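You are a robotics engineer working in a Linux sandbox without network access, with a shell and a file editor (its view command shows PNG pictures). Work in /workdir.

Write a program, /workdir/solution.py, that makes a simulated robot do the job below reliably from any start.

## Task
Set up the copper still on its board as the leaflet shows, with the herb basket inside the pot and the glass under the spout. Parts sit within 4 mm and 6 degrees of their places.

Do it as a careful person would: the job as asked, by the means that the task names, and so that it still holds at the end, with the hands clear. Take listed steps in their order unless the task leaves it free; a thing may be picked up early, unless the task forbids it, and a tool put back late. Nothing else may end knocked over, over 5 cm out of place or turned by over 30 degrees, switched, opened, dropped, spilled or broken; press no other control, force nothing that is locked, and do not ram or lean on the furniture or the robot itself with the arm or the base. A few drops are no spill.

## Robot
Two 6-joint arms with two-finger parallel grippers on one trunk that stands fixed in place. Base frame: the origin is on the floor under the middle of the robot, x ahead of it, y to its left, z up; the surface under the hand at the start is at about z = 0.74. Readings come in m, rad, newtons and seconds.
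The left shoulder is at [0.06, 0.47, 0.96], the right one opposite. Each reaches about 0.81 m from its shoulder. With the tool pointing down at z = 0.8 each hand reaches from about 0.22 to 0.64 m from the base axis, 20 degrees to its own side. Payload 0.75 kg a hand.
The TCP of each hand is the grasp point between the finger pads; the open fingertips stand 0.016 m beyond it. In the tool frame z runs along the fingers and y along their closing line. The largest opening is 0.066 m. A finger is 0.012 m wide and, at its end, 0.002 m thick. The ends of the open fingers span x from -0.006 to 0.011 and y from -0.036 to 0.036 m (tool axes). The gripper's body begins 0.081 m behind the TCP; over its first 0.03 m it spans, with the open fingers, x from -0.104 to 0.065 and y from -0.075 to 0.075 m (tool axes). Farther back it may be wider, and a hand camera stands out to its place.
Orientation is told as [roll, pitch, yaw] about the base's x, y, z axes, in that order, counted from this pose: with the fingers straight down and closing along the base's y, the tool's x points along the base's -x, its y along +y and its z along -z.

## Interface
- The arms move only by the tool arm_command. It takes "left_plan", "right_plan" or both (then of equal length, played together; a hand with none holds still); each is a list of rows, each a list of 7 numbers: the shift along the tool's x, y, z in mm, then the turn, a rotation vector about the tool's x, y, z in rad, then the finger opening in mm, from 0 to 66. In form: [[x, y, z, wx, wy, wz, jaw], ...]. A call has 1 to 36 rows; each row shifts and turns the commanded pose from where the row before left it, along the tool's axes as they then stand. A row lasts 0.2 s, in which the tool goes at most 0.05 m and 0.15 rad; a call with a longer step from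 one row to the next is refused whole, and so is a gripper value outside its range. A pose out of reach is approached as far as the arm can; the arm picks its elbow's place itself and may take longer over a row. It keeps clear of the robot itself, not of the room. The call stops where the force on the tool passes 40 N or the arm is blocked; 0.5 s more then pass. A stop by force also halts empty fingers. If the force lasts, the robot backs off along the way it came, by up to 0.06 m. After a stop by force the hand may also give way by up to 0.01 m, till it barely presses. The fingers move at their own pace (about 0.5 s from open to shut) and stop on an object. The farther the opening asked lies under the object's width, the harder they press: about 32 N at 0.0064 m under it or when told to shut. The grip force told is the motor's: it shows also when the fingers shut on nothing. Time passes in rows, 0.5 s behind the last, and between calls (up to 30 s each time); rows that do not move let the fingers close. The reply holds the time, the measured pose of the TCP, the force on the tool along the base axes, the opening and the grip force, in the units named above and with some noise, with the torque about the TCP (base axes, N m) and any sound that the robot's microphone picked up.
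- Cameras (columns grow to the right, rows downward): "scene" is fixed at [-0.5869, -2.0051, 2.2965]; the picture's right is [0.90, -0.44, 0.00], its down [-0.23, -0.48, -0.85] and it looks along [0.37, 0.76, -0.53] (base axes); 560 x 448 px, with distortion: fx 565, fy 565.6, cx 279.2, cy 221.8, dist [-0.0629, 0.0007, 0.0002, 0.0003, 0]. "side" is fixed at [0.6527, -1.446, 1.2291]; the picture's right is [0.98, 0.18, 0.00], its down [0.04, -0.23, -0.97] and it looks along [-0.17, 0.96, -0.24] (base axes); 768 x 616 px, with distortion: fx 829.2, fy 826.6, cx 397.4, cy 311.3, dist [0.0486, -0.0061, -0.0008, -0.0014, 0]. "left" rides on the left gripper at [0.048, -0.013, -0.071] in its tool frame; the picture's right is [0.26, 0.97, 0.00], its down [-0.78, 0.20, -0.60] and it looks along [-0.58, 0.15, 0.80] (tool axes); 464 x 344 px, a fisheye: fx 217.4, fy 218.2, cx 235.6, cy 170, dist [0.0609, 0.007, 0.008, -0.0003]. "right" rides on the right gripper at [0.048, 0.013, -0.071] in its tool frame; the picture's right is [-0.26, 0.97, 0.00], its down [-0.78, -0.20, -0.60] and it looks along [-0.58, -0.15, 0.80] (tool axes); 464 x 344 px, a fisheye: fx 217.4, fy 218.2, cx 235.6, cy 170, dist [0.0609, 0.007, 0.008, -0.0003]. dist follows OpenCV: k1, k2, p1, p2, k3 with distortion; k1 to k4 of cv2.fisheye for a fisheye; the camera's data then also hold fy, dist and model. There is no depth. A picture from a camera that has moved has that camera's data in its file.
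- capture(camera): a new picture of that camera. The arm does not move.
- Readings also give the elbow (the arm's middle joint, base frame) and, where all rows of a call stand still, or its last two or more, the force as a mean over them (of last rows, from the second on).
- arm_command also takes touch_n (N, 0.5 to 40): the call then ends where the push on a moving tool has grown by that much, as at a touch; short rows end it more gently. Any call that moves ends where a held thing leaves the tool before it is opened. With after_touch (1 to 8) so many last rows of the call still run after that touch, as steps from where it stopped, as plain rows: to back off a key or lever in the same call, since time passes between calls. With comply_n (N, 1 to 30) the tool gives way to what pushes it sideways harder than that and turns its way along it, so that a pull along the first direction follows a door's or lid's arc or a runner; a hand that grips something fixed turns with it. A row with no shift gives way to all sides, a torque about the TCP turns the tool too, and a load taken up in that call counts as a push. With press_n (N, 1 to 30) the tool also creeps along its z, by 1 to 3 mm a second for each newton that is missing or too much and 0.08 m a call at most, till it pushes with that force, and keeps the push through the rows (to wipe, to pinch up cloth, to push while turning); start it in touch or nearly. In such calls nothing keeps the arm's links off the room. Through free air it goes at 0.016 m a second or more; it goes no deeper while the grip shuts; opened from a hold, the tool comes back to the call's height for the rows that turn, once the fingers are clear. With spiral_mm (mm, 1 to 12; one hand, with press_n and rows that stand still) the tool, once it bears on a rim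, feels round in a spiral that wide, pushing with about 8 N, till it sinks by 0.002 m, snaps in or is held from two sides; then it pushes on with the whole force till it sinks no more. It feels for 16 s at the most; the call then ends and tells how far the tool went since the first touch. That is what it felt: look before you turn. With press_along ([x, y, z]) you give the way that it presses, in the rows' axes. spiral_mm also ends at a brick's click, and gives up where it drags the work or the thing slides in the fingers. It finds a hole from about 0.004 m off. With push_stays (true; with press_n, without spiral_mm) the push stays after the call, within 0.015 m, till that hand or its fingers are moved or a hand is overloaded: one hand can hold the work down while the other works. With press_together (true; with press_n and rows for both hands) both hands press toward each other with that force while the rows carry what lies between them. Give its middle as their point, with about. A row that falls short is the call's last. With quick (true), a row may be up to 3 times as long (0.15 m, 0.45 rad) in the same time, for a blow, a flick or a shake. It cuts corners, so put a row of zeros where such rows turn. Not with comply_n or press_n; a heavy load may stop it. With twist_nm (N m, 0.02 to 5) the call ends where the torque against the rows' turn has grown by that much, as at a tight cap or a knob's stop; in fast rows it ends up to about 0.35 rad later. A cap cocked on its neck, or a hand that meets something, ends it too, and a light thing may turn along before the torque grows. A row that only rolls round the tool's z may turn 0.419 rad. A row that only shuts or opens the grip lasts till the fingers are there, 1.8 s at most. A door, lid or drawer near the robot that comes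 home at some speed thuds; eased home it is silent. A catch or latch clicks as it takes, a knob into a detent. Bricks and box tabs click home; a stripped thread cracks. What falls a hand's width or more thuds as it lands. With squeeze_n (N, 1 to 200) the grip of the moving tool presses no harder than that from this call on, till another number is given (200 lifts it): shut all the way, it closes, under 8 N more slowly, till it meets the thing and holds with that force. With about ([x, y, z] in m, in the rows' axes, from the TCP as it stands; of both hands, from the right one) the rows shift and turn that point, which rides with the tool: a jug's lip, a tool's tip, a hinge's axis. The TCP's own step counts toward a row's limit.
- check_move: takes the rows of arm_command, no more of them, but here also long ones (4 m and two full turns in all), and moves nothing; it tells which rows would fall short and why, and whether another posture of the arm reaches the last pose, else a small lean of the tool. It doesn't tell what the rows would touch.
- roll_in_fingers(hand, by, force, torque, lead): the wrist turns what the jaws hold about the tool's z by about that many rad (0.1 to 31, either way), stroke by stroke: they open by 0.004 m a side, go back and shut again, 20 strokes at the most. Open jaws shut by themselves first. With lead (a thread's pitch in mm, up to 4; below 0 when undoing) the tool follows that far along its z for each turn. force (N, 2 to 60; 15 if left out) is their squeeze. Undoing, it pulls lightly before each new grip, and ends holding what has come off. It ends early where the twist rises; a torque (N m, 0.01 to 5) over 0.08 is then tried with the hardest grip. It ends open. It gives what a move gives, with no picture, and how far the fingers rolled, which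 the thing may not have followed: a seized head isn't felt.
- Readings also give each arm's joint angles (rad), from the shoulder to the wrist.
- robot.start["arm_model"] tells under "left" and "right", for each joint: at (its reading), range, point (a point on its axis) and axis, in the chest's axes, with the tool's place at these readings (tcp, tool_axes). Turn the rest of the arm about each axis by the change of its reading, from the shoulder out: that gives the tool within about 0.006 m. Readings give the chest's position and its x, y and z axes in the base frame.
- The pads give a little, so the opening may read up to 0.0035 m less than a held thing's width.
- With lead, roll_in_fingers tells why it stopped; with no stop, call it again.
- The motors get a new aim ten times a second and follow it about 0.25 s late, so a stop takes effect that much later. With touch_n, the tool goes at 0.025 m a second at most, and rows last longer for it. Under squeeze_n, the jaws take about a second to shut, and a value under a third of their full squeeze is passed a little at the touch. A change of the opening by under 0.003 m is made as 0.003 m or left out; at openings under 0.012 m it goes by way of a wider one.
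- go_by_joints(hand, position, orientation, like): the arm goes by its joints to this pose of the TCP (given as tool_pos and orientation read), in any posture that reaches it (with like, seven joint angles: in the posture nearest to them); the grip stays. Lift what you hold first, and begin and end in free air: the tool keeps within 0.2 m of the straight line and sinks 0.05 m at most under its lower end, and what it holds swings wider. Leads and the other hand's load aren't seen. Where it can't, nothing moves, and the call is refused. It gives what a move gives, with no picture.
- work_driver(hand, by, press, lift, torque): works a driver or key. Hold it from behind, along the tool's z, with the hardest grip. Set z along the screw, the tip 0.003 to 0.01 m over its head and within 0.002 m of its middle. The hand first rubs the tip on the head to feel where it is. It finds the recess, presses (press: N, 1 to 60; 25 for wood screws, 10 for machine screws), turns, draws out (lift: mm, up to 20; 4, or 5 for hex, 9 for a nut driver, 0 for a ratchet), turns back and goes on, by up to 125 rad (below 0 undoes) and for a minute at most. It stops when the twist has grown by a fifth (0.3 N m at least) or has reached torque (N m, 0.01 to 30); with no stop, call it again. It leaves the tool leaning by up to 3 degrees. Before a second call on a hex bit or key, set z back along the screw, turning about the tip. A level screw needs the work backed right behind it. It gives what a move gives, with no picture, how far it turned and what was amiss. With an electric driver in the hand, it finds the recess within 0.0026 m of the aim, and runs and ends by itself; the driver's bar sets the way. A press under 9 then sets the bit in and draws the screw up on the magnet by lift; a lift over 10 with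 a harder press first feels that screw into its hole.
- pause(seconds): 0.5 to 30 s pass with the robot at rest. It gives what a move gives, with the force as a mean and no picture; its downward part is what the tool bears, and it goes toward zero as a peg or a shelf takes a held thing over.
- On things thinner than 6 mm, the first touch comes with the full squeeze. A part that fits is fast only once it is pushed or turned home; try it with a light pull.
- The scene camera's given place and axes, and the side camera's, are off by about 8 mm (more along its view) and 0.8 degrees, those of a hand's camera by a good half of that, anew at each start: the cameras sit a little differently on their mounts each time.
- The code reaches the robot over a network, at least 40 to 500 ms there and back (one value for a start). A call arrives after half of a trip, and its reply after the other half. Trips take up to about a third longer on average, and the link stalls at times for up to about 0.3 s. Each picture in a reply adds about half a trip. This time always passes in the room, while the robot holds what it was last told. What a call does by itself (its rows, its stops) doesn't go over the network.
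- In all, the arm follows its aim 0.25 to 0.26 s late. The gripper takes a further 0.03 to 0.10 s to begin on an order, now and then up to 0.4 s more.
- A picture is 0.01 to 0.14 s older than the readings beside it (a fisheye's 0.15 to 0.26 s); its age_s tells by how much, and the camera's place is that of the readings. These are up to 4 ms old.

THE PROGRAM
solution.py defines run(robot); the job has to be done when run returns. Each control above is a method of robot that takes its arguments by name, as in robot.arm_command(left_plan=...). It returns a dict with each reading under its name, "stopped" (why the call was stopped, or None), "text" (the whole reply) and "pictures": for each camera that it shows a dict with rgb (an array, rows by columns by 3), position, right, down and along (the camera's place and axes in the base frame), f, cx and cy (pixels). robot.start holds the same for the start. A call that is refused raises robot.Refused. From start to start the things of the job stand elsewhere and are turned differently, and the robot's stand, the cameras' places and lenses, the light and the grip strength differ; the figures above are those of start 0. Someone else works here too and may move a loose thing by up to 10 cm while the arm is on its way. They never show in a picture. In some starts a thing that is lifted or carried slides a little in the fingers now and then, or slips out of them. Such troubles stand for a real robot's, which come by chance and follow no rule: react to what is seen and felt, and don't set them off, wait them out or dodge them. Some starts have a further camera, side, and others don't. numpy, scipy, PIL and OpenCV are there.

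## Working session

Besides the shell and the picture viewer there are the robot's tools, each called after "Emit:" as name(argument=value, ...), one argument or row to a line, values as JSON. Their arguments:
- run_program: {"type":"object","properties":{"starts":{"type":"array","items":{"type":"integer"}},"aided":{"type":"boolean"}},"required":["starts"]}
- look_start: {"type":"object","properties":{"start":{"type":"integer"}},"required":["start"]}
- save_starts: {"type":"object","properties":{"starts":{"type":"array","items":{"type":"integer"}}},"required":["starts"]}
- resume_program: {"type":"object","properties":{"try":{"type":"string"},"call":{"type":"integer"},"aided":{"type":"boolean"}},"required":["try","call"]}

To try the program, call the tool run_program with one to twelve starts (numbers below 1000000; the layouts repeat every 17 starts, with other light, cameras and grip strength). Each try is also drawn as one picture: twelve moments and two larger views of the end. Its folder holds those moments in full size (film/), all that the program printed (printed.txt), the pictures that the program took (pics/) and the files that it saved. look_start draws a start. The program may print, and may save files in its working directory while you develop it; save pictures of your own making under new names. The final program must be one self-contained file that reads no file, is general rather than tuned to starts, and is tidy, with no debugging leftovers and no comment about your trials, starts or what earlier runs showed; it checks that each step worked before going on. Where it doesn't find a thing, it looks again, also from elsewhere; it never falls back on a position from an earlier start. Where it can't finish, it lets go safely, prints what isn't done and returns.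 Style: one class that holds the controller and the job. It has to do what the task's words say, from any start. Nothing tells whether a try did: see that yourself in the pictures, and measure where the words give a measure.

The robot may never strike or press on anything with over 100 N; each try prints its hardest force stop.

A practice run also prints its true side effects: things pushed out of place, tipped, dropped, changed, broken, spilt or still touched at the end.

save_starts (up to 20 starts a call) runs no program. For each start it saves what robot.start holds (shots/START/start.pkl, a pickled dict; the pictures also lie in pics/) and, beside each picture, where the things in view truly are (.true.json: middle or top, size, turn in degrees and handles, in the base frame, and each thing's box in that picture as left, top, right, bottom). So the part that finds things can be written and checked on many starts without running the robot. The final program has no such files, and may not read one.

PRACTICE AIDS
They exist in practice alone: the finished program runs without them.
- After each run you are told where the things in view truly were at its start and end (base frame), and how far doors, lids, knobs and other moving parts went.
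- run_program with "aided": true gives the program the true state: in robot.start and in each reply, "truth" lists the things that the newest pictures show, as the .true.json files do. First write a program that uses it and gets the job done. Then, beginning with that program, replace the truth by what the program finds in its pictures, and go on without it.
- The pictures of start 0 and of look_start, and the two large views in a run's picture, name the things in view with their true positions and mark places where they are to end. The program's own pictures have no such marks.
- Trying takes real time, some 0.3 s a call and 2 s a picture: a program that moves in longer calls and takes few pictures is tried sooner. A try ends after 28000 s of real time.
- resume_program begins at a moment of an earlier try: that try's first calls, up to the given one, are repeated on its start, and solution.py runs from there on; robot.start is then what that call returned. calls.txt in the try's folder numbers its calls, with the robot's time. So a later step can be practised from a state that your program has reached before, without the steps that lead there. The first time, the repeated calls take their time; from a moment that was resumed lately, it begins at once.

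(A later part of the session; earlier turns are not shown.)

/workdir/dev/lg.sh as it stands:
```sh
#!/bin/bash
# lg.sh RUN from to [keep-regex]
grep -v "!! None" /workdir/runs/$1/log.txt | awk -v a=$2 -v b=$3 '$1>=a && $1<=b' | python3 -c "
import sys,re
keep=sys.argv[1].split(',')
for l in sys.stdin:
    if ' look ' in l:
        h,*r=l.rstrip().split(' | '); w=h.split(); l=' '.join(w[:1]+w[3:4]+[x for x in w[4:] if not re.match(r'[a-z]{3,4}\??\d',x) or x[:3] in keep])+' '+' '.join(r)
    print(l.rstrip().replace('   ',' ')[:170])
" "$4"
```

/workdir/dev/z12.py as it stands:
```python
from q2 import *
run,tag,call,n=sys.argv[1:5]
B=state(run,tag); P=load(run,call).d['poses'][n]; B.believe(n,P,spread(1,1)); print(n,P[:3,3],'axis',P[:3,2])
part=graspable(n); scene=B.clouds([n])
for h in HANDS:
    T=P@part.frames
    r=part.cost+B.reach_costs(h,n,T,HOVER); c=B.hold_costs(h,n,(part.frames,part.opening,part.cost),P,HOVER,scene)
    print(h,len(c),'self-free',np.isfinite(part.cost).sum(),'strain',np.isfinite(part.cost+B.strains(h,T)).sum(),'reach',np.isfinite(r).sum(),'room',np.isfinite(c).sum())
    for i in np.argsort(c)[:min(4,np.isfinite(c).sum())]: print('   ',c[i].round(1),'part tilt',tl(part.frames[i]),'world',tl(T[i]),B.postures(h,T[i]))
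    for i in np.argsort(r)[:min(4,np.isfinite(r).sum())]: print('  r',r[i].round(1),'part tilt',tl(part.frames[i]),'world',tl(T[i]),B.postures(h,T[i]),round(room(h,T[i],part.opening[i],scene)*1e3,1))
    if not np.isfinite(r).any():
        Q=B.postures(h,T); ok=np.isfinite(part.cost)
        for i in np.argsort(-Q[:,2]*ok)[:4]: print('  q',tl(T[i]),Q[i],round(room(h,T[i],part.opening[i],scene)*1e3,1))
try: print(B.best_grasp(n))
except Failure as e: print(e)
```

```bash
cd /workdir/dev; export OMP_NUM_THREADS=1 OPENBLAS_NUM_THREADS=1; cat q2.py; python z12.py 031_start131 c239 239 basket; ./lg.sh 031_start131 150 235 bas,pot | tail -70
```

```text
from lib import *
from v import load
def state(run,tag):
    B=StillBuilder.__new__(StillBuilder); D,n,T=pickle.load(open(f'/workdir/runs/{run}/st/{tag}.pkl','rb')); B.__dict__.update(D); B.__dict__.setdefault('dead_ends',Counter()); return B
def tl(T): return round(np.degrees(np.arccos(-T[2,2])))
if __name__=='__main__':
  for run,tag,call,n in (('024_start52','c174',169,'trivet'),('024_start49','c365',359,'head')):
    B=state(run,tag); P=load(run,call).d['poses'][n]; B.believe(n,P,spread(1,1)); print(n,P[:3,3],'axis',P[:3,2])
    part=graspable(n); scene=B.clouds([n])
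    for h in HANDS:
        r=part.cost+B.reach_costs(h,n,P@part.frames,HOVER); c=B.hold_costs(h,n,(part.frames,part.opening,part.cost),P,HOVER,scene)
        print(h,len(c),'self-free',np.isfinite(part.cost).sum(),'reach',np.isfinite(r).sum(),'room',np.isfinite(c).sum())
        for i in np.argsort(c)[:min(6,np.isfinite(c).sum())]: print('   ',c[i].round(1),'part tilt',tl(part.frames[i]),'world',tl(P@part.frames[i]),apply(P@part.frames[i],PAD))
        for i in np.argsort(r)[:min(4,np.isfinite(r).sum())]: print('  r',r[i].round(1),'part tilt',tl(part.frames[i]),'world',tl(P@part.frames[i]),apply(P@part.frames[i],PAD),round(room(h,P@part.frames[i],part.opening[i],scene)*1e3,1))
    try: print(B.best_grasp(n))
    except Failure as e: print(e)
164 r pot76 grip (0.5 -1.2 92.3) w53.1 seat (-0.3 0.1 12.1) lean 0.3 true z828 tilt 1 d(-1.3 -3.6 -0.0)
164 t348 LOWER left pot
166 l pot84 grip (0.4 -0.8 92.6) w53.1 seat (2.1 -2.0 0.4) lean 0.4 true z816 tilt 0 d(-0.9 -3.7 0.3)
167 r pot79 grip (0.4 -1.0 92.5) w53.1 seat (2.0 -1.5 0.5) lean 0.4 true z816 tilt 0 d(-0.9 -3.4 0.3)
167 t350 LET_GO left pot
168 t352 jaw l 66 -> 66.0 F 0.0
169 l pot83 seat (2.1 -1.8 0.2) lean 0.5 true z816 tilt 0 d(-0.9 -3.6 0.1)
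170 t354 INSPECT pot
171 l pot74 seat (1.3 -1.2 0.1) lean 1.0 true z816 tilt 0 d(-1.6 -3.0 -0.1)
172 r pot83 seat (1.4 -1.0 0.2) lean 1.0 true z816 tilt 0 d(-1.6 -2.9 0.0)
172 t354 ===== basket wall 455
172 t354 PICK left basket tilt 38 at (0.0 0.0 57.0) from (45.4 34.2 74.0) q (0.1 0.7 1.5 0.5 1.4 -2.5)
175 l bask79 lean 0.0 true z740 tilt 0 d(2.5 -2.7 0.1)
177 l bask79 lean 0.0 true z740 tilt 0 d(2.5 -2.8 0.1)
179 l bask81 lean 0.0 true z740 tilt 0 d(2.4 -2.8 0.1)
181 l bask82 lean 0.0 true z740 tilt 0 d(2.5 -2.8 0.1)
182 t377 jaw l 0 -> 12.9 F 23.9
184 l bask83 grip (-0.4 -0.2 56.0) w12.9 lean 0.8 true z759 tilt 0 d(2.6 -3.8 0.3)
184 t379 INSERT left basket
185 t382  !! stopped in row 9 (left hand): the held thing left the tool; the commanded pose is now the measured one ['stopped in row 9 (left hand): the held thing left th
187 t384 FAIL in drive Stopped('the left arm was stopped: stopped in row 9 (left hand): the held thing left the tool; the commanded pose is now the measured one')
187 t384 FAIL in drive Stopped('the left arm was stopped: stopped in row 9 (left hand): the held thing left the tool; the commanded pose is now the measured one')
187 t384 FAIL in insert Stopped('the left arm was stopped: stopped in row 9 (left hand): the held thing left the tool; the commanded pose is now the measured one')
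187 t384 FAIL in advance Stopped('the left arm was stopped: stopped in row 9 (left hand): the held thing left the tool; the commanded pose is now the measured one')
187 t384 RECOVER
188 t385 jaw l 0 -> 0.0 F 19.5
188 t385 LOSE basket
189 t387 jaw l 14 -> 14.0 F 0.1
192 t397 jaw r 66 -> 66.0 F 0.0
192 t397 FIND_AGAIN basket
194 l
194 t401 watch az -23 dip 61 d 0.25
196 l pot76
196 t407 watch az -115 dip 46 d 0.25
199 l
199 t419 watch az 97 dip 61 d 0.25
199 t419 PICK left basket tilt 52 at (0.0 0.0 57.0) from (46.4 30.5 73.9) q (0.0 0.7 1.7 1.0 1.2 -2.4)
202 l bask83 pot85 lean 0.4 true z740 tilt 0 d(2.2 -3.6 -0.6)
204 l bask80 pot80 lean 0.2 true z740 tilt 0 d(1.9 -4.0 -0.6)
206 l bask78 pot85 lean 0.2 true z740 tilt 0 d(1.8 -4.1 -0.5)
210 l bask83 pot87 lean 0.1 true z740 tilt 0 d(1.7 -4.1 -0.4)
213 t450 jaw l 0 -> 12.9 F 23.5
215 l bask83 grip (-0.5 -1.0 56.8) w12.9 lean 0.2 true z757 tilt 0 d(1.9 -4.7 0.0)
215 t452 INSERT left basket
216 t456  !! stopped in row 14 (left hand): the held thing left the tool; the commanded pose is now the measured one ['heard: thud', 'stopped in row 14 (left hand): the h
218 t458 FAIL in drive Stopped('the left arm was stopped: stopped in row 14 (left hand): the held thing left the tool; the commanded pose is now the measured one')
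218 t458 FAIL in drive Stopped('the left arm was stopped: stopped in row 14 (left hand): the held thing left the tool; the commanded pose is now the measured one')
218 t458 FAIL in insert Stopped('the left arm was stopped: stopped in row 14 (left hand): the held thing left the tool; the commanded pose is now the measured one')
218 t458 FAIL in advance Stopped('the left arm was stopped: stopped in row 14 (left hand): the held thing left the tool; the commanded pose is now the measured one')
218 t458 RECOVER
219 t459 jaw l 0 -> 0.0 F 18.8
219 t459 LOSE basket
220 t461 jaw l 14 -> 14.0 F 0.0
222 t467 jaw r 66 -> 66.0 F 0.1
222 t467 FIND_AGAIN basket
224 l pot83
224 t472 watch az -55 dip 46 d 0.25
226 l pot83
226 t478 watch az 19 dip 31 d 0.25
229 l pot79
229 t489 watch az -101 dip 31 d 0.25
229 t489 MEASURE basket
231 r bask82 lean 0.5 true z740 tilt 0 d(1.9 -4.5 -0.6)
231 t499 watch az 56 dip 31 d 0.26
233 l bask55 lean 0.4 true z740 tilt 0 d(1.1 -6.2 0.7)
233 t506 watch az -40 dip 32 d 0.26
233 t506 LOSE basket
233 t506 FAIL in advance Failure('no hand can bring the basket to its place')
233 t506 RECOVER
234 t508 jaw l 66 -> 65.5 F 0.0Traceback (most recent call last):
  File "/workdir/dev/z12.py", line 3, in <module>
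    B=state(run,tag); P=load(run,call).d['poses'][n]; B.believe(n,P,spread(1,1)); print(n,P[:3,3],'axis',P[:3,2])
                        ~~~~^^^^^^^^^^
  File "/workdir/dev/v.py", line 4, in load
    d=pickle.load(open(f'/workdir/runs/{run}/v/{c}.pkl','rb')); L=d['lens']; L['rgb']=cv2.imdecode(L['rgb'],1)
                  ~~~~^^^^^^^^^^^^^^^^^^^^^^^^^^^^^^^^^^^^^^^
FileNotFoundError: [Errno 2] No such file or directory: '/workdir/runs/031_start131/v/239.pkl'
```

```bash
cd /workdir; cat src/2_parts.py; cat src/3_arm.py; ls runs/031_start131
```

```text
# ---------------------------------------------------------------- the parts
# Each part's frame lies in the middle of its foot, z up.

POT_AT, COOLER_AT, GLASS_AT = (-78.2, 18.1), (81.9, 18.0), (81.9, -55.3)
LEGS = [(46 * np.cos(a), 46 * np.sin(a)) for a in np.radians([90, 210, 330])]
PIPE_SPAN = 160

SHAPES = {
    "board": shape(
        slab(300, 180, 18, 3),
        ring(25.5, 27.8, 18, 23.8, at=POT_AT),
        *[ring(4.4, 7.7, 18, 25.8, at=np.add(POT_AT, leg)) for leg in LEGS],
        ring(19.4, 21.8, 18, 23.8, at=GLASS_AT),
        turned([(0, 18), (33.7, 18), (33.7, 25.9), (16.6, 36.1), (16.5, 40), (21.3, 57.7), (14.8, 81.5), (23, 82.5),
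                (44.3, 90.9), (44.3, 100), (0, 100)], at=COOLER_AT),
        ring(41.4, 43.3, 100, 116, at=COOLER_AT, arc=(-79, 259))),
    "burner": shape(turned([(0, 0), (23.4, 0), (24.1, 1.2), *curve([(24.1, 20.7), (20.1, 26), (15, 28.8), (7, 29.3)]),
                            (7, 35.3), (2.9, 35.3), (2.9, 42), (0, 42)])),
    "trivet": shape(ring(42.3, 49.9, 54.4, 66), *[rod(3.3, 0, 54.4, at=leg) for leg in LEGS]),
    "pot": shape(turned([(0, 0), *curve([(40.9, 0), (53.7, 10), (59.3, 24), (60.4, 38), (57.2, 52), (48, 66),
                                         (35.6, 76.2), (26.4, 80.4)]), (26.4, 104), (24.6, 104)],
                        hidden=[(24.6, 55), (0, 55)])),
    "basket": shape(turned([(0, 0), (23.2, 0), (23.2, 38.2), (27.2, 38.2), (27.2, 39.4), (20.5, 39.4)],
                           hidden=[(20.5, 2), (0, 2)]),
                    turned([(2.2, 34), (2.2, 46), (4.1, 46), (7, 48.3), (7, 61.7), (4.9, 64), (0, 64)],
                           hidden=[(0, 2), (2.2, 2)])),
    "head": shape(turned([(28, 0), (30.1, 0), *curve([(30.1, 16), (38.6, 25), (40.2, 38), (37.1, 51), (25.5, 63),
                                                      (16.2, 73), (10.7, 79.5)]), (10.7, 102), (7.7, 102)],
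                         hidden=[(7.7, 70), (0, 70), (0, 45), (28, 40)])),
    "glass": shape(turned([(0, 0), (18, 0), (21.8, 55)], hidden=[(20, 55), (16.5, 7), (0, 7)])),
    "cooler": shape(turned([(0, 0), (39.8, 0), (39.8, 69.5), (41.3, 72.2), (36.7, 72.2)], hidden=[(37, 55), (0, 55)]),
                    turned([(9, 75), (9, 97), (7, 97)], hidden=[(7, 55), (9, 55)]),
                    tube(curve([(0, -39, 9.9), (0, -50, 9.9), (0, -60, 9.7), (0, -67, 8.6), (0, -72.9, 4.9)], 4),
                         3.5, 3.5)),
    "pipe": shape(turned([(11.8, 74.5), (14.7, 74.5), (14.7, 92.8), (8.6, 103.2), (6.5, 116), (6, 116.2), (6, 136),
                          (3.5, 136)], hidden=[(3.5, 106), (0, 106), (0, 90), (11.8, 90)]),
                  tube(curve([(4, 0, 108), (25, 0, 115.4), (50, 0, 117), (75, 0, 110.8), (100, 0, 100.4),
                              (125, 0, 84.8), (149.7, 0, 60), (160, 0, 36), (PIPE_SPAN, 0, 18)], 10), 7.3, 4.7),
                  turned([(0, 0), (4.8, 0), (4.8, 18)], hidden=[(4, 22), (0, 22)], at=(PIPE_SPAN, 0))),
    "thermometer": shape(turned([(0, 29.7), (15.2, 29.7), (17, 32.2), (17, 40.6), (16, 42), (0, 42)]),
                         turned([(0, 0), (1.2, 0), (2.2, 3.5), (2.2, 29.7), (0, 29.7)])),
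    "holder": shape(turned([(0, 0), (20, 0), (20, 4.5), (8.8, 4.5), (8.8, 27), (0, 27)])),
    "rest": shape(slab(220, 60, 12, 3), rod(10.6, 12, 102, at=(-80, 0)), ring(6.3, 13, 12, 24.2, at=(80, 0))),
}

COLOUR_OF = {"board": "dark wood", "rest": "pale wood", "pot": "copper", "cooler": "copper", "head": "copper",
             "pipe": "copper", "trivet": "iron", "basket": "brass", "burner": "brass", "glass": "green",
             "holder": "pale wood", "thermometer": "white"}
# After what turn about its upright a part looks the same again; the others are round.
PERIOD = {"board": 2 * np.pi, "rest": 2 * np.pi, "pipe": 2 * np.pi, "cooler": 2 * np.pi, "trivet": 2 * np.pi / 3}
LONG = ("board", "rest", "pipe")
PIPE_ON_REST = 12 * MM
SPOUT_BACK = np.array([(0, -48, 15), (0, -58, 15), (0, -68, 13.5)]) * MM


def turns_of(name, step):
    period = PERIOD.get(name, 2 * np.pi)
    return np.arange(0, period - 1e-6, step)


def middle_of(name):
    return (SHAPES[name].low + SHAPES[name].high) / 2


def laid(name, turn):
    """The pose of a part that is turned by a rotation vector and lies on the table, its middle over the origin."""
    pose = frame(axes=rotation(turn)) @ frame(-middle_of(name))
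    return raised(pose, TABLE - apply(pose, SHAPES[name].cloud)[:, 2].min())


def stances(name, fallen):
    """The ways in which a part stands on the table, or else may lie there after a fall."""
    if not fallen:
        foot = frame(UP * (TABLE + PIPE_ON_REST * (name == "pipe")))
        return [foot @ spin(angle) for angle in turns_of(name, 6 * DEG)[:None if name in LONG else 1]]
    if name == "pipe":
        return [spin(angle) @ laid(name, [side * np.pi / 2, 0, 0])
                for side in (1, -1) for angle in turns_of(name, 0.17)]
    return [laid(name, [np.pi, 0, 0])] + [spin(angle) @ laid(name, [tilt * DEG, 0, 0])
                                          for tilt in (-40, -65, -90, -115, -140) for angle in np.arange(0, 6.28, 0.35)]


# A thermometer that has toppled may hide its white dial: it lies on the dial, on the rim, or on rim and tip.
TOPPLED = {"thermometer": [np.array([spin(angle) @ laid("thermometer", [tilt * DEG, 0, 0]) for angle in angles])
                           for tilt, angles in ((180, [0]), (90, np.arange(0, 6.28, 0.35)),
                                                (64, np.arange(0, 6.28, 0.35)))]}


# ---------------------------------------------------------------- the arms

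HANDS = ("left", "right")
OTHER = {"left": "right", "right": "left"}
SIDE = {"left": 1, "right": -1}
SHOULDER = {hand: np.array([0.06, 0.47 * SIDE[hand], 0.96]) for hand in HANDS}
SENSE = {"left": np.array([-1, 1, 1, -1, 1, -1]), "right": np.ones(6)}
UPPER_ARM, FOREARM, WRIST = np.array([0.06, 0, 0.3]), 0.3, 0.2
LINK_RADIUS = 0.052
CROOK = np.arctan2(UPPER_ARM[0], UPPER_ARM[2])
JOINT_LOW = np.array([-3.054, -1.815, 0.035, -3.054, -1.833, -3.054])
JOINT_HIGH = np.array([3.054, 1.222, 3.107, 3.054, 2.199, 3.054])
FINGERS_DOWN = np.diag([-1.0, 1, -1])
OPEN = 0.066


def aimed(azimuth, tilt):
    """Tool axes: fingers down, then tilted toward the azimuth; they close level."""
    return rotation([0, 0, azimuth]) @ rotation([0, -tilt, 0]) @ FINGERS_DOWN


def linkage(hand, joints):
    """The tool frame and, for each joint, its axis and a point on it."""
    q = joints * SENSE[hand]
    waist = rotation([0, 0, q[0]])
    elbow = SHOULDER[hand] + waist @ rotation([0, q[1], 0]) @ UPPER_ARM
    forearm = waist @ rotation([0, q[1] + q[2], 0])
    wrist = elbow + FOREARM * forearm[:, 2]
    rolled = forearm @ rotation([0, 0, q[3]])
    axes = rolled @ rotation([0, q[4], 0]) @ rotation([0, 0, q[5]])
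    return SimpleNamespace(
        tool=frame(wrist + WRIST * axes[:, 2], axes), elbow=elbow, wrist=wrist,
        axes=np.array([UP, waist[:, 1], waist[:, 1], forearm[:, 2], rolled[:, 1], axes[:, 2]]) * SENSE[hand][:, None],
        points=np.array([SHOULDER[hand], SHOULDER[hand], elbow, wrist, wrist, wrist]))


def joints_for(hand, tools):
    """The joint angles for tool frames, elbow up; an unreachable frame gives a straight arm."""
    wrist = tools[..., :3, 3] - WRIST * tools[..., :3, 2] - SHOULDER[hand]
    x, y, z = np.moveaxis(wrist, -1, 0)
    upper = np.linalg.norm(UPPER_ARM)
    bend = np.arccos(np.clip((x * x + y * y + z * z - upper ** 2 - FOREARM ** 2) / (2 * upper * FOREARM), -1, 1))
    waist = np.arctan2(y, x)
    pitch = np.arctan2(np.hypot(x, y), z) - np.arctan2(FOREARM * np.sin(bend), upper + FOREARM * np.cos(bend))
    cw, sw, cp, sp = np.cos(waist), np.sin(waist), np.cos(pitch + bend), np.sin(pitch + bend)
    forearm = np.stack([np.stack(row, -1) for row in
                        [(cw * cp, sw * cp, -sp), (-sw, cw, 0 * cw), (cw * sp, sw * sp, cp)]], -2)
    rest = forearm @ tools[..., :3, :3]
    return SENSE[hand] * np.stack([
        waist, pitch - CROOK, bend + CROOK, np.arctan2(rest[..., 1, 2], rest[..., 0, 2]),
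        np.arccos(np.clip(rest[..., 2, 2], -1, 1)), np.arctan2(rest[..., 2, 1], -rest[..., 2, 0])], -1)


def strain(joints, spare=0.0):
    """How awkward postures are: infinite at the limits, and near a straight elbow or wrist."""
    bend, wrist = joints[..., 2] - CROOK, joints[..., 4]
    room = np.minimum(joints - JOINT_LOW, JOINT_HIGH - joints).min(-1)
    cost = (6 * np.maximum(1.0 - bend, 0) ** 2 + 8 * np.maximum(0.55 - wrist, 0) ** 2 + (room < 0.04)
            + 4 * np.maximum(0.5 - room, 0) ** 2 + np.abs(joints) @ [0, 0, 0, 0.03, 0, 0.02])
    return np.where((bend > 0.36 + spare) & (wrist > 0.2 + spare) & (room > 0.012 + 0.6 * spare), cost, np.inf)


def torques_of(chain, centre, mass):
    arms = centre - chain.points
    return 9.8 * mass * (chain.axes[:, 1] * arms[:, 0] - chain.axes[:, 0] * arms[:, 1])


def weight_torques(hand, chain):
    """What the weight of the links asks of each joint, in N m."""
    return (torques_of(chain, (SHOULDER[hand] + chain.elbow) / 2, 0.8) * (np.arange(6) < 2)
            + torques_of(chain, (chain.elbow + chain.wrist) / 2, 0.8) * (np.arange(6) < 3)
            + torques_of(chain, apply(chain.tool, np.array([-0.01, 0, -0.12])), 0.7))


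def shoulder_torques(hand, tools, mass):
    """What the arm and a load at the tool ask of the shoulder, in N m, for many tool frames."""
    joints = joints_for(hand, tools) * SENSE[hand]
    outward = np.stack([np.cos(joints[..., 0]), np.sin(joints[..., 0])], -1)
    elbow = np.linalg.norm(UPPER_ARM) * np.sin(joints[..., 1] + CROOK)
    wrist, palm, load = ((((tools @ [0, 0, -back, 1])[..., :2] - SHOULDER[hand][:2]) * outward).sum(-1)
                         for back in (WRIST, 0.12, 0))
    return 9.8 * (0.8 * elbow + 0.4 * wrist + 0.7 * palm + mass * load)


def servo_lag(weight, load):
    """How far a joint's aim has to lead it: the middle of its band of friction, and half that band's width."""
    middle = -np.array([0, 2, 2, 0, 1, 0]) - [0, 3.4, 3, 0, 0, 0] * weight - [0, 3.8, 4.4, 100, 27, 96] * load
    band = np.array([2.3, 7.5, 6.5, 2.5, 3, 1]) + [0, 1.85, 0, 0, 0, 0] * np.abs(weight + load)
    return middle / 1000, band / 1000


# The finger on the tool's +y side; y counts from the opening at the fingertips.
FINGER_PIECES = [
    [(-2, 0, 16), (8, 0, 16), (-2, 2, 16), (8, 2, 16), (19, 5.5, -38), (19, 25.7, -38),
     (-27, 7, -54), (-27, 14, -54), (-12, 26, -54), (19, 31, -54)],
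    [(x, y, z) for x, z in [(19.5, -38), (24, -45), (26, -52), (24, -58), (0, -58)] for y in (6.5, 31)],
    [(x, y, z) for x in (-28, 20) for y in (7, 34) for z in (-54, -90)],
]
FINGER_EDGES = [  # two ends and the way out of the finger
    [(-1.8, 0, 16), (-26.9, 7, -53), (-1, -1, 0)],
    [(-2, 0, 16), (7.9, 0.1, 16), (0, -1, 1)],
    [(8, 2.1, 16), (18.6, 25.7, -37.9), (1, 1, 0.5)],
    [(9.7, 6.4, -43.6), (4.6, 3.5, -17), (-1, -1, 0)],
]


def finger(side):
    mirror = np.array([1, side, 1])
    model = shape(*[convex(np.array(piece) * mirror) for piece in FINGER_PIECES])
    model.hulls = [np.concatenate([crease[0] for crease in s.creases]) for s in model.solids]
    return model


def finger_edges(width):
    """The straight edges of both fingers, by which a hand's camera finds its own place."""
    creases = [straight_crease(*(np.array([a, b]) * MM + [0, width / 2, 0]) * [1, side, 1],
                               np.array(out) * [1, side, 1], 1.5 * MM)
               for a, b, out in FINGER_EDGES for side in (1, -1)]
    model = shape(solid([], creases, None, np.zeros(3), np.zeros(3)))
    model.solids = ()
    return model


FINGER = {side: finger(side) for side in (1, -1)}
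PALM_PIECES = [  # the rail, the wrist, the camera on its bracket, and the fisheye
    [(x, y, z) for x in (-32, 28) for y in (-75, 75) for z in (-100, -81)],
    [(x, y, z) for x in (-32, 28) for y in (-30, 30) for z in (-215, -100)],
    [(x, y, z) for x, z in [(-30, -112), (-30, -146), (-100, -100), (-112, -128), (-75, -146)] for y in (-23, 23)],
    [(x, y, z) for x, z in [(66, -79), (56, -66), (28, -80), (28, -90), (50, -89)] for y in (-24, 24)],
]
PALM = shape(*map(convex, PALM_PIECES))
PALM_CORNERS = np.concatenate(PALM_PIECES) * MM
FINGER_CORNERS = np.concatenate(FINGER_PIECES) * MM


def hand_pieces(tool, width):
    """The shapes of a hand, each with its frame."""
    return [(PALM, tool)] + [(FINGER[side], tool @ frame([0, side * width / 2, 0])) for side in (1, -1)]


FINGER_DISTANCE = distance_table(FINGER[1], 1.5 * MM)
PALM_DISTANCE = distance_table(PALM, 2 * MM)


def hand_room(tool, width, points):
    """The least distance of points from a hand."""
    local = apply(inverse(tool), points)
    local = local[((local > PALM.low - 0.03) & (local < [0.095, 0.105, 0.045])).all(1)]
    if not len(local):
        return 0.03
    beside = np.c_[local[:, 0], np.abs(local[:, 1]) - width / 2, local[:, 2]]
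    return min(PALM_DISTANCE(local).min(), FINGER_DISTANCE(beside).min())


def finger_corners(width):
    corners = FINGER_CORNERS + [0, width / 2, 0]
    return np.r_[corners, corners * [1, -1, 1]]
calls.txt
film
film.png
log.txt
pics
printed.txt
solution.py
st
v
```

```bash
cd /workdir/dev; export OMP_NUM_THREADS=1 OPENBLAS_NUM_THREADS=1; python z12.py 031_start131 c239 233 basket; python v.py 031_start131 231 233
```

```text
basket [ 0.66 -0.    0.74] axis [-0.    0.01  1.  ]
left 936 self-free 936 strain 0 reach 0 room 0
  q 75 [ 0.67  1.24  0.85 -3.08  0.27  3.09] -9.0
  q 83 [ 0.67  1.28  0.85 -3.1   0.44  3.11] -9.0
  q 75 [ 0.63  1.24  0.83  2.58  0.3  -2.64] -9.0
  q 83 [ 0.62  1.29  0.83  2.77  0.46 -2.83] -9.0
right 936 self-free 936 strain 0 reach 0 room 0
  q 82 [ 0.68  1.26  0.9  -3.09  0.46  3.09] -28.0
  q 75 [ 0.68  1.21  0.9  -3.06  0.28  3.05] -28.0
  q 82 [ 0.63  1.27  0.88  2.79  0.47 -2.86] -28.0
  q 75 [ 0.63  1.22  0.88  2.62  0.3  -2.69] -27.0
no hand can bring the basket to its place
```

View /workdir/runs/031_start131/film.png

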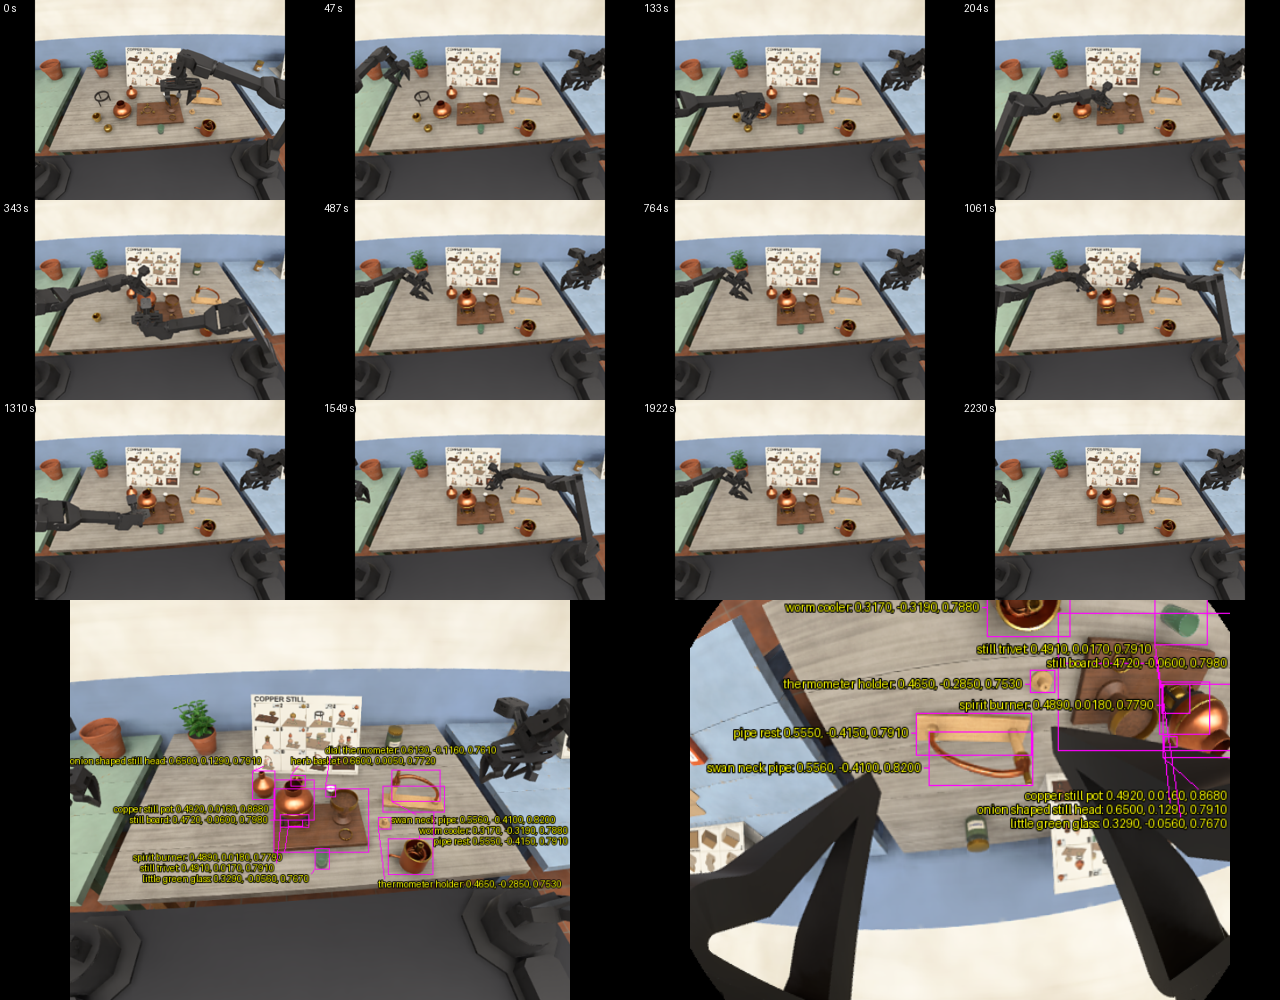

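```bash
cd /workdir; ls -d runs/*start68; for d in runs/*start68; do tail -5 $d/printed.txt; grep -n "FAIL" $d/log.txt | head -8; done; cat src/6c_move.py
```

```text
runs/026_start68
Trouble with the basket: no hand can bring the basket to its place
Trouble with the basket: no hand can bring the basket to its place
Giving up: the basket cannot be brought to its place
Not in place: basket, head, glass, cooler, pipe, thermometer
home: 3 wall 1151
92:171 t335   FAIL in pick Lost('the basket is not where it was')
93:171 t335   FAIL in advance Lost('the basket is not where it was')
109:183 t371   FAIL in watch Failure('the right camera finds no place to look from')
111:183 t371   FAIL in advance Failure('no hand can bring the basket to its place')
125:195 t409   FAIL in watch Failure('the right camera finds no place to look from')
127:195 t409   FAIL in advance Failure('no hand can bring the basket to its place')
141:207 t447   FAIL in watch Failure('the right camera finds no place to look from')
143:207 t447   FAIL in advance Failure('no hand can bring the basket to its place')

    # ------------------------------------------------------------ moving

    def postures(self, hand, tools):
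        """The true joint angles for true tool frames."""
        return joints_for(hand, inverse(self.arm_base(hand)) @ tools)

    def strains(self, hand, tools, spare=0.0):
        return strain(self.postures(hand, tools) - self.arm_errors(hand)[1], spare)

    def reading_for(self, hand, tool):
        """The joint readings at which the tool is truly at a frame."""
        _, zero, _, _, flange, wander, _ = self.arm_errors(hand)
        true = joints = self.postures(hand, tool @ inverse(nudge(flange + wander)))
        for _ in range(2):
            joints = true - self.joint_slack(hand, joints)[0]
        return joints - zero

    def aim_for(self, hand, joints, way):
        """The commanded frame that brings the joints to these readings, each going its way (-1, 0 or 1)."""
        chain = linkage(hand, joints)
        middle, band = servo_lag(weight_torques(hand, chain), self.load_torques(hand, chain))
        rising, falling = self.lag[hand]
        aim = joints + middle + way * band + ((1 + way) * rising + (1 - way) * falling) / 2
        return linkage(hand, np.clip(aim, JOINT_LOW + 0.002, JOINT_HIGH - 0.002)).tool

    def note(self, reply):
        self.reading = reply
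        for hand in HANDS:
            self.moved_to(hand, self.read_joints(hand))
            self.width[hand] = reply[hand + "_grip_width"]

    def send(self, hand, aims, **options):
        """Plays commanded frames as rows; tells why the arm did not go all the way, or None."""
        frames = [self.command[hand]]
        for aim in aims:
            frames += between(frames[-1], aim, 0.048, 0.145)
        for first in range(0, len(frames) - 1, 36):
            batch = frames[first:first + 37]
            rows = [[*(gap(a, b) / [MM, MM, MM, 1, 1, 1]).tolist(), float(self.jaw[hand] / MM)]
                    for a, b in zip(batch, batch[1:])]
            self.note(self.robot.arm_command(**{hand + "_plan": rows}, **options))
            self.command[hand] = batch[-1]
            why = self.reading["stopped"] or "out of reach" in self.reading["text"] and "out of reach"
            if why:
                self.take_control()
                return why
        return None

    def drive(self, hand, stages, pace=1.0, learn=True):
        """Moves through stages of true tool frames, easing in and out of each, and comes to rest at the last.

        The joints' friction alone can set off a stop by force; if nothing presses then, the rest is done slower.
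        """
        aims, joints = [], self.joints[hand]
        for stage in stages:
            path = np.array([joints] + [self.reading_for(hand, tool) for tool in stage])
            tools = [linkage(hand, q).tool for q in path]
            steps = [np.linalg.norm(gap(a, b).reshape(2, 3), axis=1) / [0.034, 0.12] for a, b in zip(tools, tools[1:])]
            length = np.r_[0, np.cumsum(np.max(steps, 1) + 1e-9)]
            t = np.linspace(0, 1, int(1.5 * length[-1] / pace) + 2)
            rows = np.transpose([np.interp(length[-1] * t * t * (3 - 2 * t), length, column) for column in path.T])
            ways = np.sign(np.diff(rows, axis=0)) * (np.ptp(rows, axis=0) > 0.0006)
            aims += [self.aim_for(hand, q, way) for q, way in zip(rows[1:], ways)]
            joints = rows[-1]
        why = self.send(hand, aims + [aims[-1]] * 2 + [self.aim_for(hand, joints, 0)])
        if why and "force" in why and pace > 0.25 and np.linalg.norm(self.reading[hand + "_force"]) < FRICTION:
            _, i, j = min((np.linalg.norm(self.reading_for(hand, tool) - self.joints[hand]), i, j)
                          for i, stage in enumerate(stages) for j, tool in enumerate(stage))
            return self.drive(hand, [stages[i][j:], *stages[i + 1:]], pace / 2, learn)
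        if why:
            raise Stopped(hand, why)
        if learn:
            miss = np.clip(joints - self.joints[hand], -0.03, 0.03)
            self.lag[hand] += 0.7 * miss * np.array([ways[-1] > 0, ways[-1] < 0])
            self.lag[hand] = np.clip(self.lag[hand], -MOST_LAG, MOST_LAG)

    def glide(self, hand, tool, pace=0.5, learn=True):
        """Moves the tool on a straight line."""
        self.drive(hand, [between(self.tool(hand), tool, 0.008, 0.05)], pace, learn)

    def settle(self, hand, tool, tolerance, pace=0.5):
        """Glides to a frame, and makes up for what the soft joints fell short of it."""
        for _ in range(4):
            self.glide(hand, tool, pace)
            if np.linalg.norm(gap(self.tool(hand), tool) * [1, 1, 1, 0.05, 0.05, 0.05]) < tolerance:
                break

    def unsteadiness(self, hand):
        """By what factor a stretched arm comes to rest less exactly than a bent one."""
        return np.clip(0.9 / max(self.joints[hand][2] - CROOK, 0.1), 1, 1.6) ** 2

    def set_jaw(self, hand, opening, **options):
        self.jaw[hand] = float(np.clip(opening, 0, OPEN))
        self.send(hand, [self.command[hand]] * 3, **options)

    def take_control(self):
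        """Sets the commanded frames to known ones. Rows only change them, and a stop of one arm resets both."""
        for hand in HANDS:
            aim = self.command[hand] = self.aim_for(hand, self.joints[hand], 0)
            with suppress(self.robot.Refused):
                self.note(self.robot.go_by_joints(
                    hand=hand, position=aim[:3, 3].tolist(), like=np.insert(self.joints[hand], 2, 0).tolist(),
                    orientation=Rotation.from_matrix(aim[:3, :3] @ FINGERS_DOWN).as_euler("xyz").tolist()))

    # ------------------------------------------------------------ routes

    def clouds(self, without=()):
        """Points on all parts that stand on the table."""
        return np.concatenate([[UP * TABLE], self.unsafe] + [
            apply(self.pose(name), SHAPES[name].cloud) for name in self.anchor
            if name not in without and name not in self.held_by])

    def scene(self, hand, without=()):
        """Points on everything that a hand has to keep clear of."""
        other, load = OTHER[hand], self.load_of(OTHER[hand])
        scene = np.r_[self.clouds(without), arm_cloud(other, self.tool(other), self.width[other])]
        return scene if load is None or load in without else np.r_[scene, apply(self.pose(load), SHAPES[load].cloud)]

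    def sweep(self, hand, start, goal, tipping):
        """Tool frames on the way by the joints, or None. A load is tipped at most so much more than the ends ask."""
        first, last = self.postures(hand, np.array([start, goal]))
        base, tools = self.arm_base(hand), []
        for t in np.linspace(0, 1, int(np.abs((last - first) * [1, 1, 1, 0.5, 0.5, 0.4]).max() / 0.03) + 2)[1:]:
            tool = base @ linkage(hand, first + t * (last - first)).tool
            up = tool[:3, :3] @ unit((1 - t) * start[2, :3] + t * goal[2, :3])
            excess = np.arccos(np.clip(up[2], -1, 1)) - tipping
            if excess > 0:
                righted = rotation(unit(np.cross(up, UP)) * excess) @ tool[:3, :3]
                tool = frame(apply(tool, -UP * WRIST), righted) @ frame(UP * WRIST)
            tools.append(tool)
        steps = np.abs(np.diff(np.r_[[first], self.postures(hand, np.array(tools))], axis=0))
        easy = np.isfinite(self.strains(hand, np.array(tools), -0.1))
        cramped = easy.argmax()  # the way may lead out of a cramped posture, but not into one
        return tools if easy[max(cramped, 2):].all() and steps[cramped:].max() < 0.25 and steps.max() < 0.5 else None

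    def escapes(self, hand, tool):
        """Frames above a tool frame and drawn back from it."""
        inward = unit((SHOULDER[hand] - apply(tool, -UP * WRIST)) * [1, 1, 0])
        shifts = [(0.04, 0), (0.09, 0), (0.16, 0), (0.05, 0.04), (0.11, 0.06), (0.19, 0.08), (0.27, 0.13), (0.02, 0.1),
                  (0.1, 0.17)]
        tools = np.array([frame(UP * up + inward * back) @ tool for up, back in shifts] + [backed(tool, 0.07)])
        return list(tools[np.isfinite(self.strains(hand, tools))])

    def route(self, hand, goal, margin=0.02, tipping=np.pi):
        """Stages from here to a goal: the shortest way over a few frames whose sweeps are free, or None."""
        start, scene, name = self.tool(hand), self.scene(hand), self.load_of(hand)
        load = name and (SHAPES[name], self.own_pose(name))
        nodes = [start, goal, *self.escapes(hand, start), *self.escapes(hand, goal)] + [PARK[hand]] * (not name)
        width = max(self.width[hand], self.jaw[hand])
        ends = [(end, room(hand, end, width, scene, load)) for end in (start, goal)]

        def is_free(tool):
            needed = min(clear - 1.5 * MM + 0.2 * np.linalg.norm(gap(end, tool) * [1, 1, 1, 0.1, 0.1, 0.1])
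                         for end, clear in ends)
            return room(hand, tool, width, scene, load) >= min(margin, needed)

        joints = self.postures(hand, np.array(nodes))
        lengths = np.linalg.norm((joints[:, None] - joints) * [1, 1, 1, 0.3, 0.3, 0.2], axis=-1) + 0.08
        for i, node in enumerate(nodes[2:], 2):
            if not is_free(node):
                lengths[i], lengths[:, i] = np.inf, np.inf
        sweeps = {}
        while True:
            before = dijkstra(lengths, indices=0, return_predecessors=True)[1]
            if before[1] < 0:
                return None
            legs = [(before[1], 1)]
            while legs[0][0] != 0:
                legs.insert(0, (before[legs[0][0]], legs[0][0]))
            for leg in (leg for leg in legs if leg not in sweeps):
                tools = self.sweep(hand, nodes[leg[0]], nodes[leg[1]], tipping)
                if tools is None or not all(is_free(tool) for tool in tools[1::4] + tools):
                    lengths[leg] = np.inf
                    break
                sweeps[leg] = tools
            else:
                return [sweeps[leg] for leg in legs]

    def travel(self, hand, goal):
        """Takes the widest free way to a goal, slower where it is narrow, and keeps a load level if it can."""
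        name = self.load_of(hand)
        limit = MOST_TIPPING.get(name, np.pi) if self.dead_ends[name] < 4 else np.pi
        for tipping in [t for t in (0, 25 * DEG, np.pi) if t <= limit] if name else [np.pi]:
            for margin, pace in ((0.02, 0.75 if name else 1.0), (0.012, 0.75), (0.007, 0.6), (0.003, 0.4)):
                stages = self.route(hand, goal, margin, tipping)
                if stages:
                    return self.drive(hand, stages, pace)
        self.dead_ends[name] += 1
        raise Failure(f"the {hand} arm finds no free way")

    def park(self, hand):
        """Takes a hand to its side of the table; a load stays as level as it is."""
        goal = PARK[hand]
        if self.load_of(hand):
            axes = frame(axes=self.tool(hand)[:3, :3])
            goals = np.array([frame(goal[:3, 3] + [0.08, 0, 0]) @ spin(angle) @ axes for angle in AZIMUTHS])
            goal = goals[self.strains(hand, goals).argmin()]
        if np.linalg.norm(gap(self.tool(hand), goal)[:3]) > 0.03:
            self.travel(hand, goal)
```

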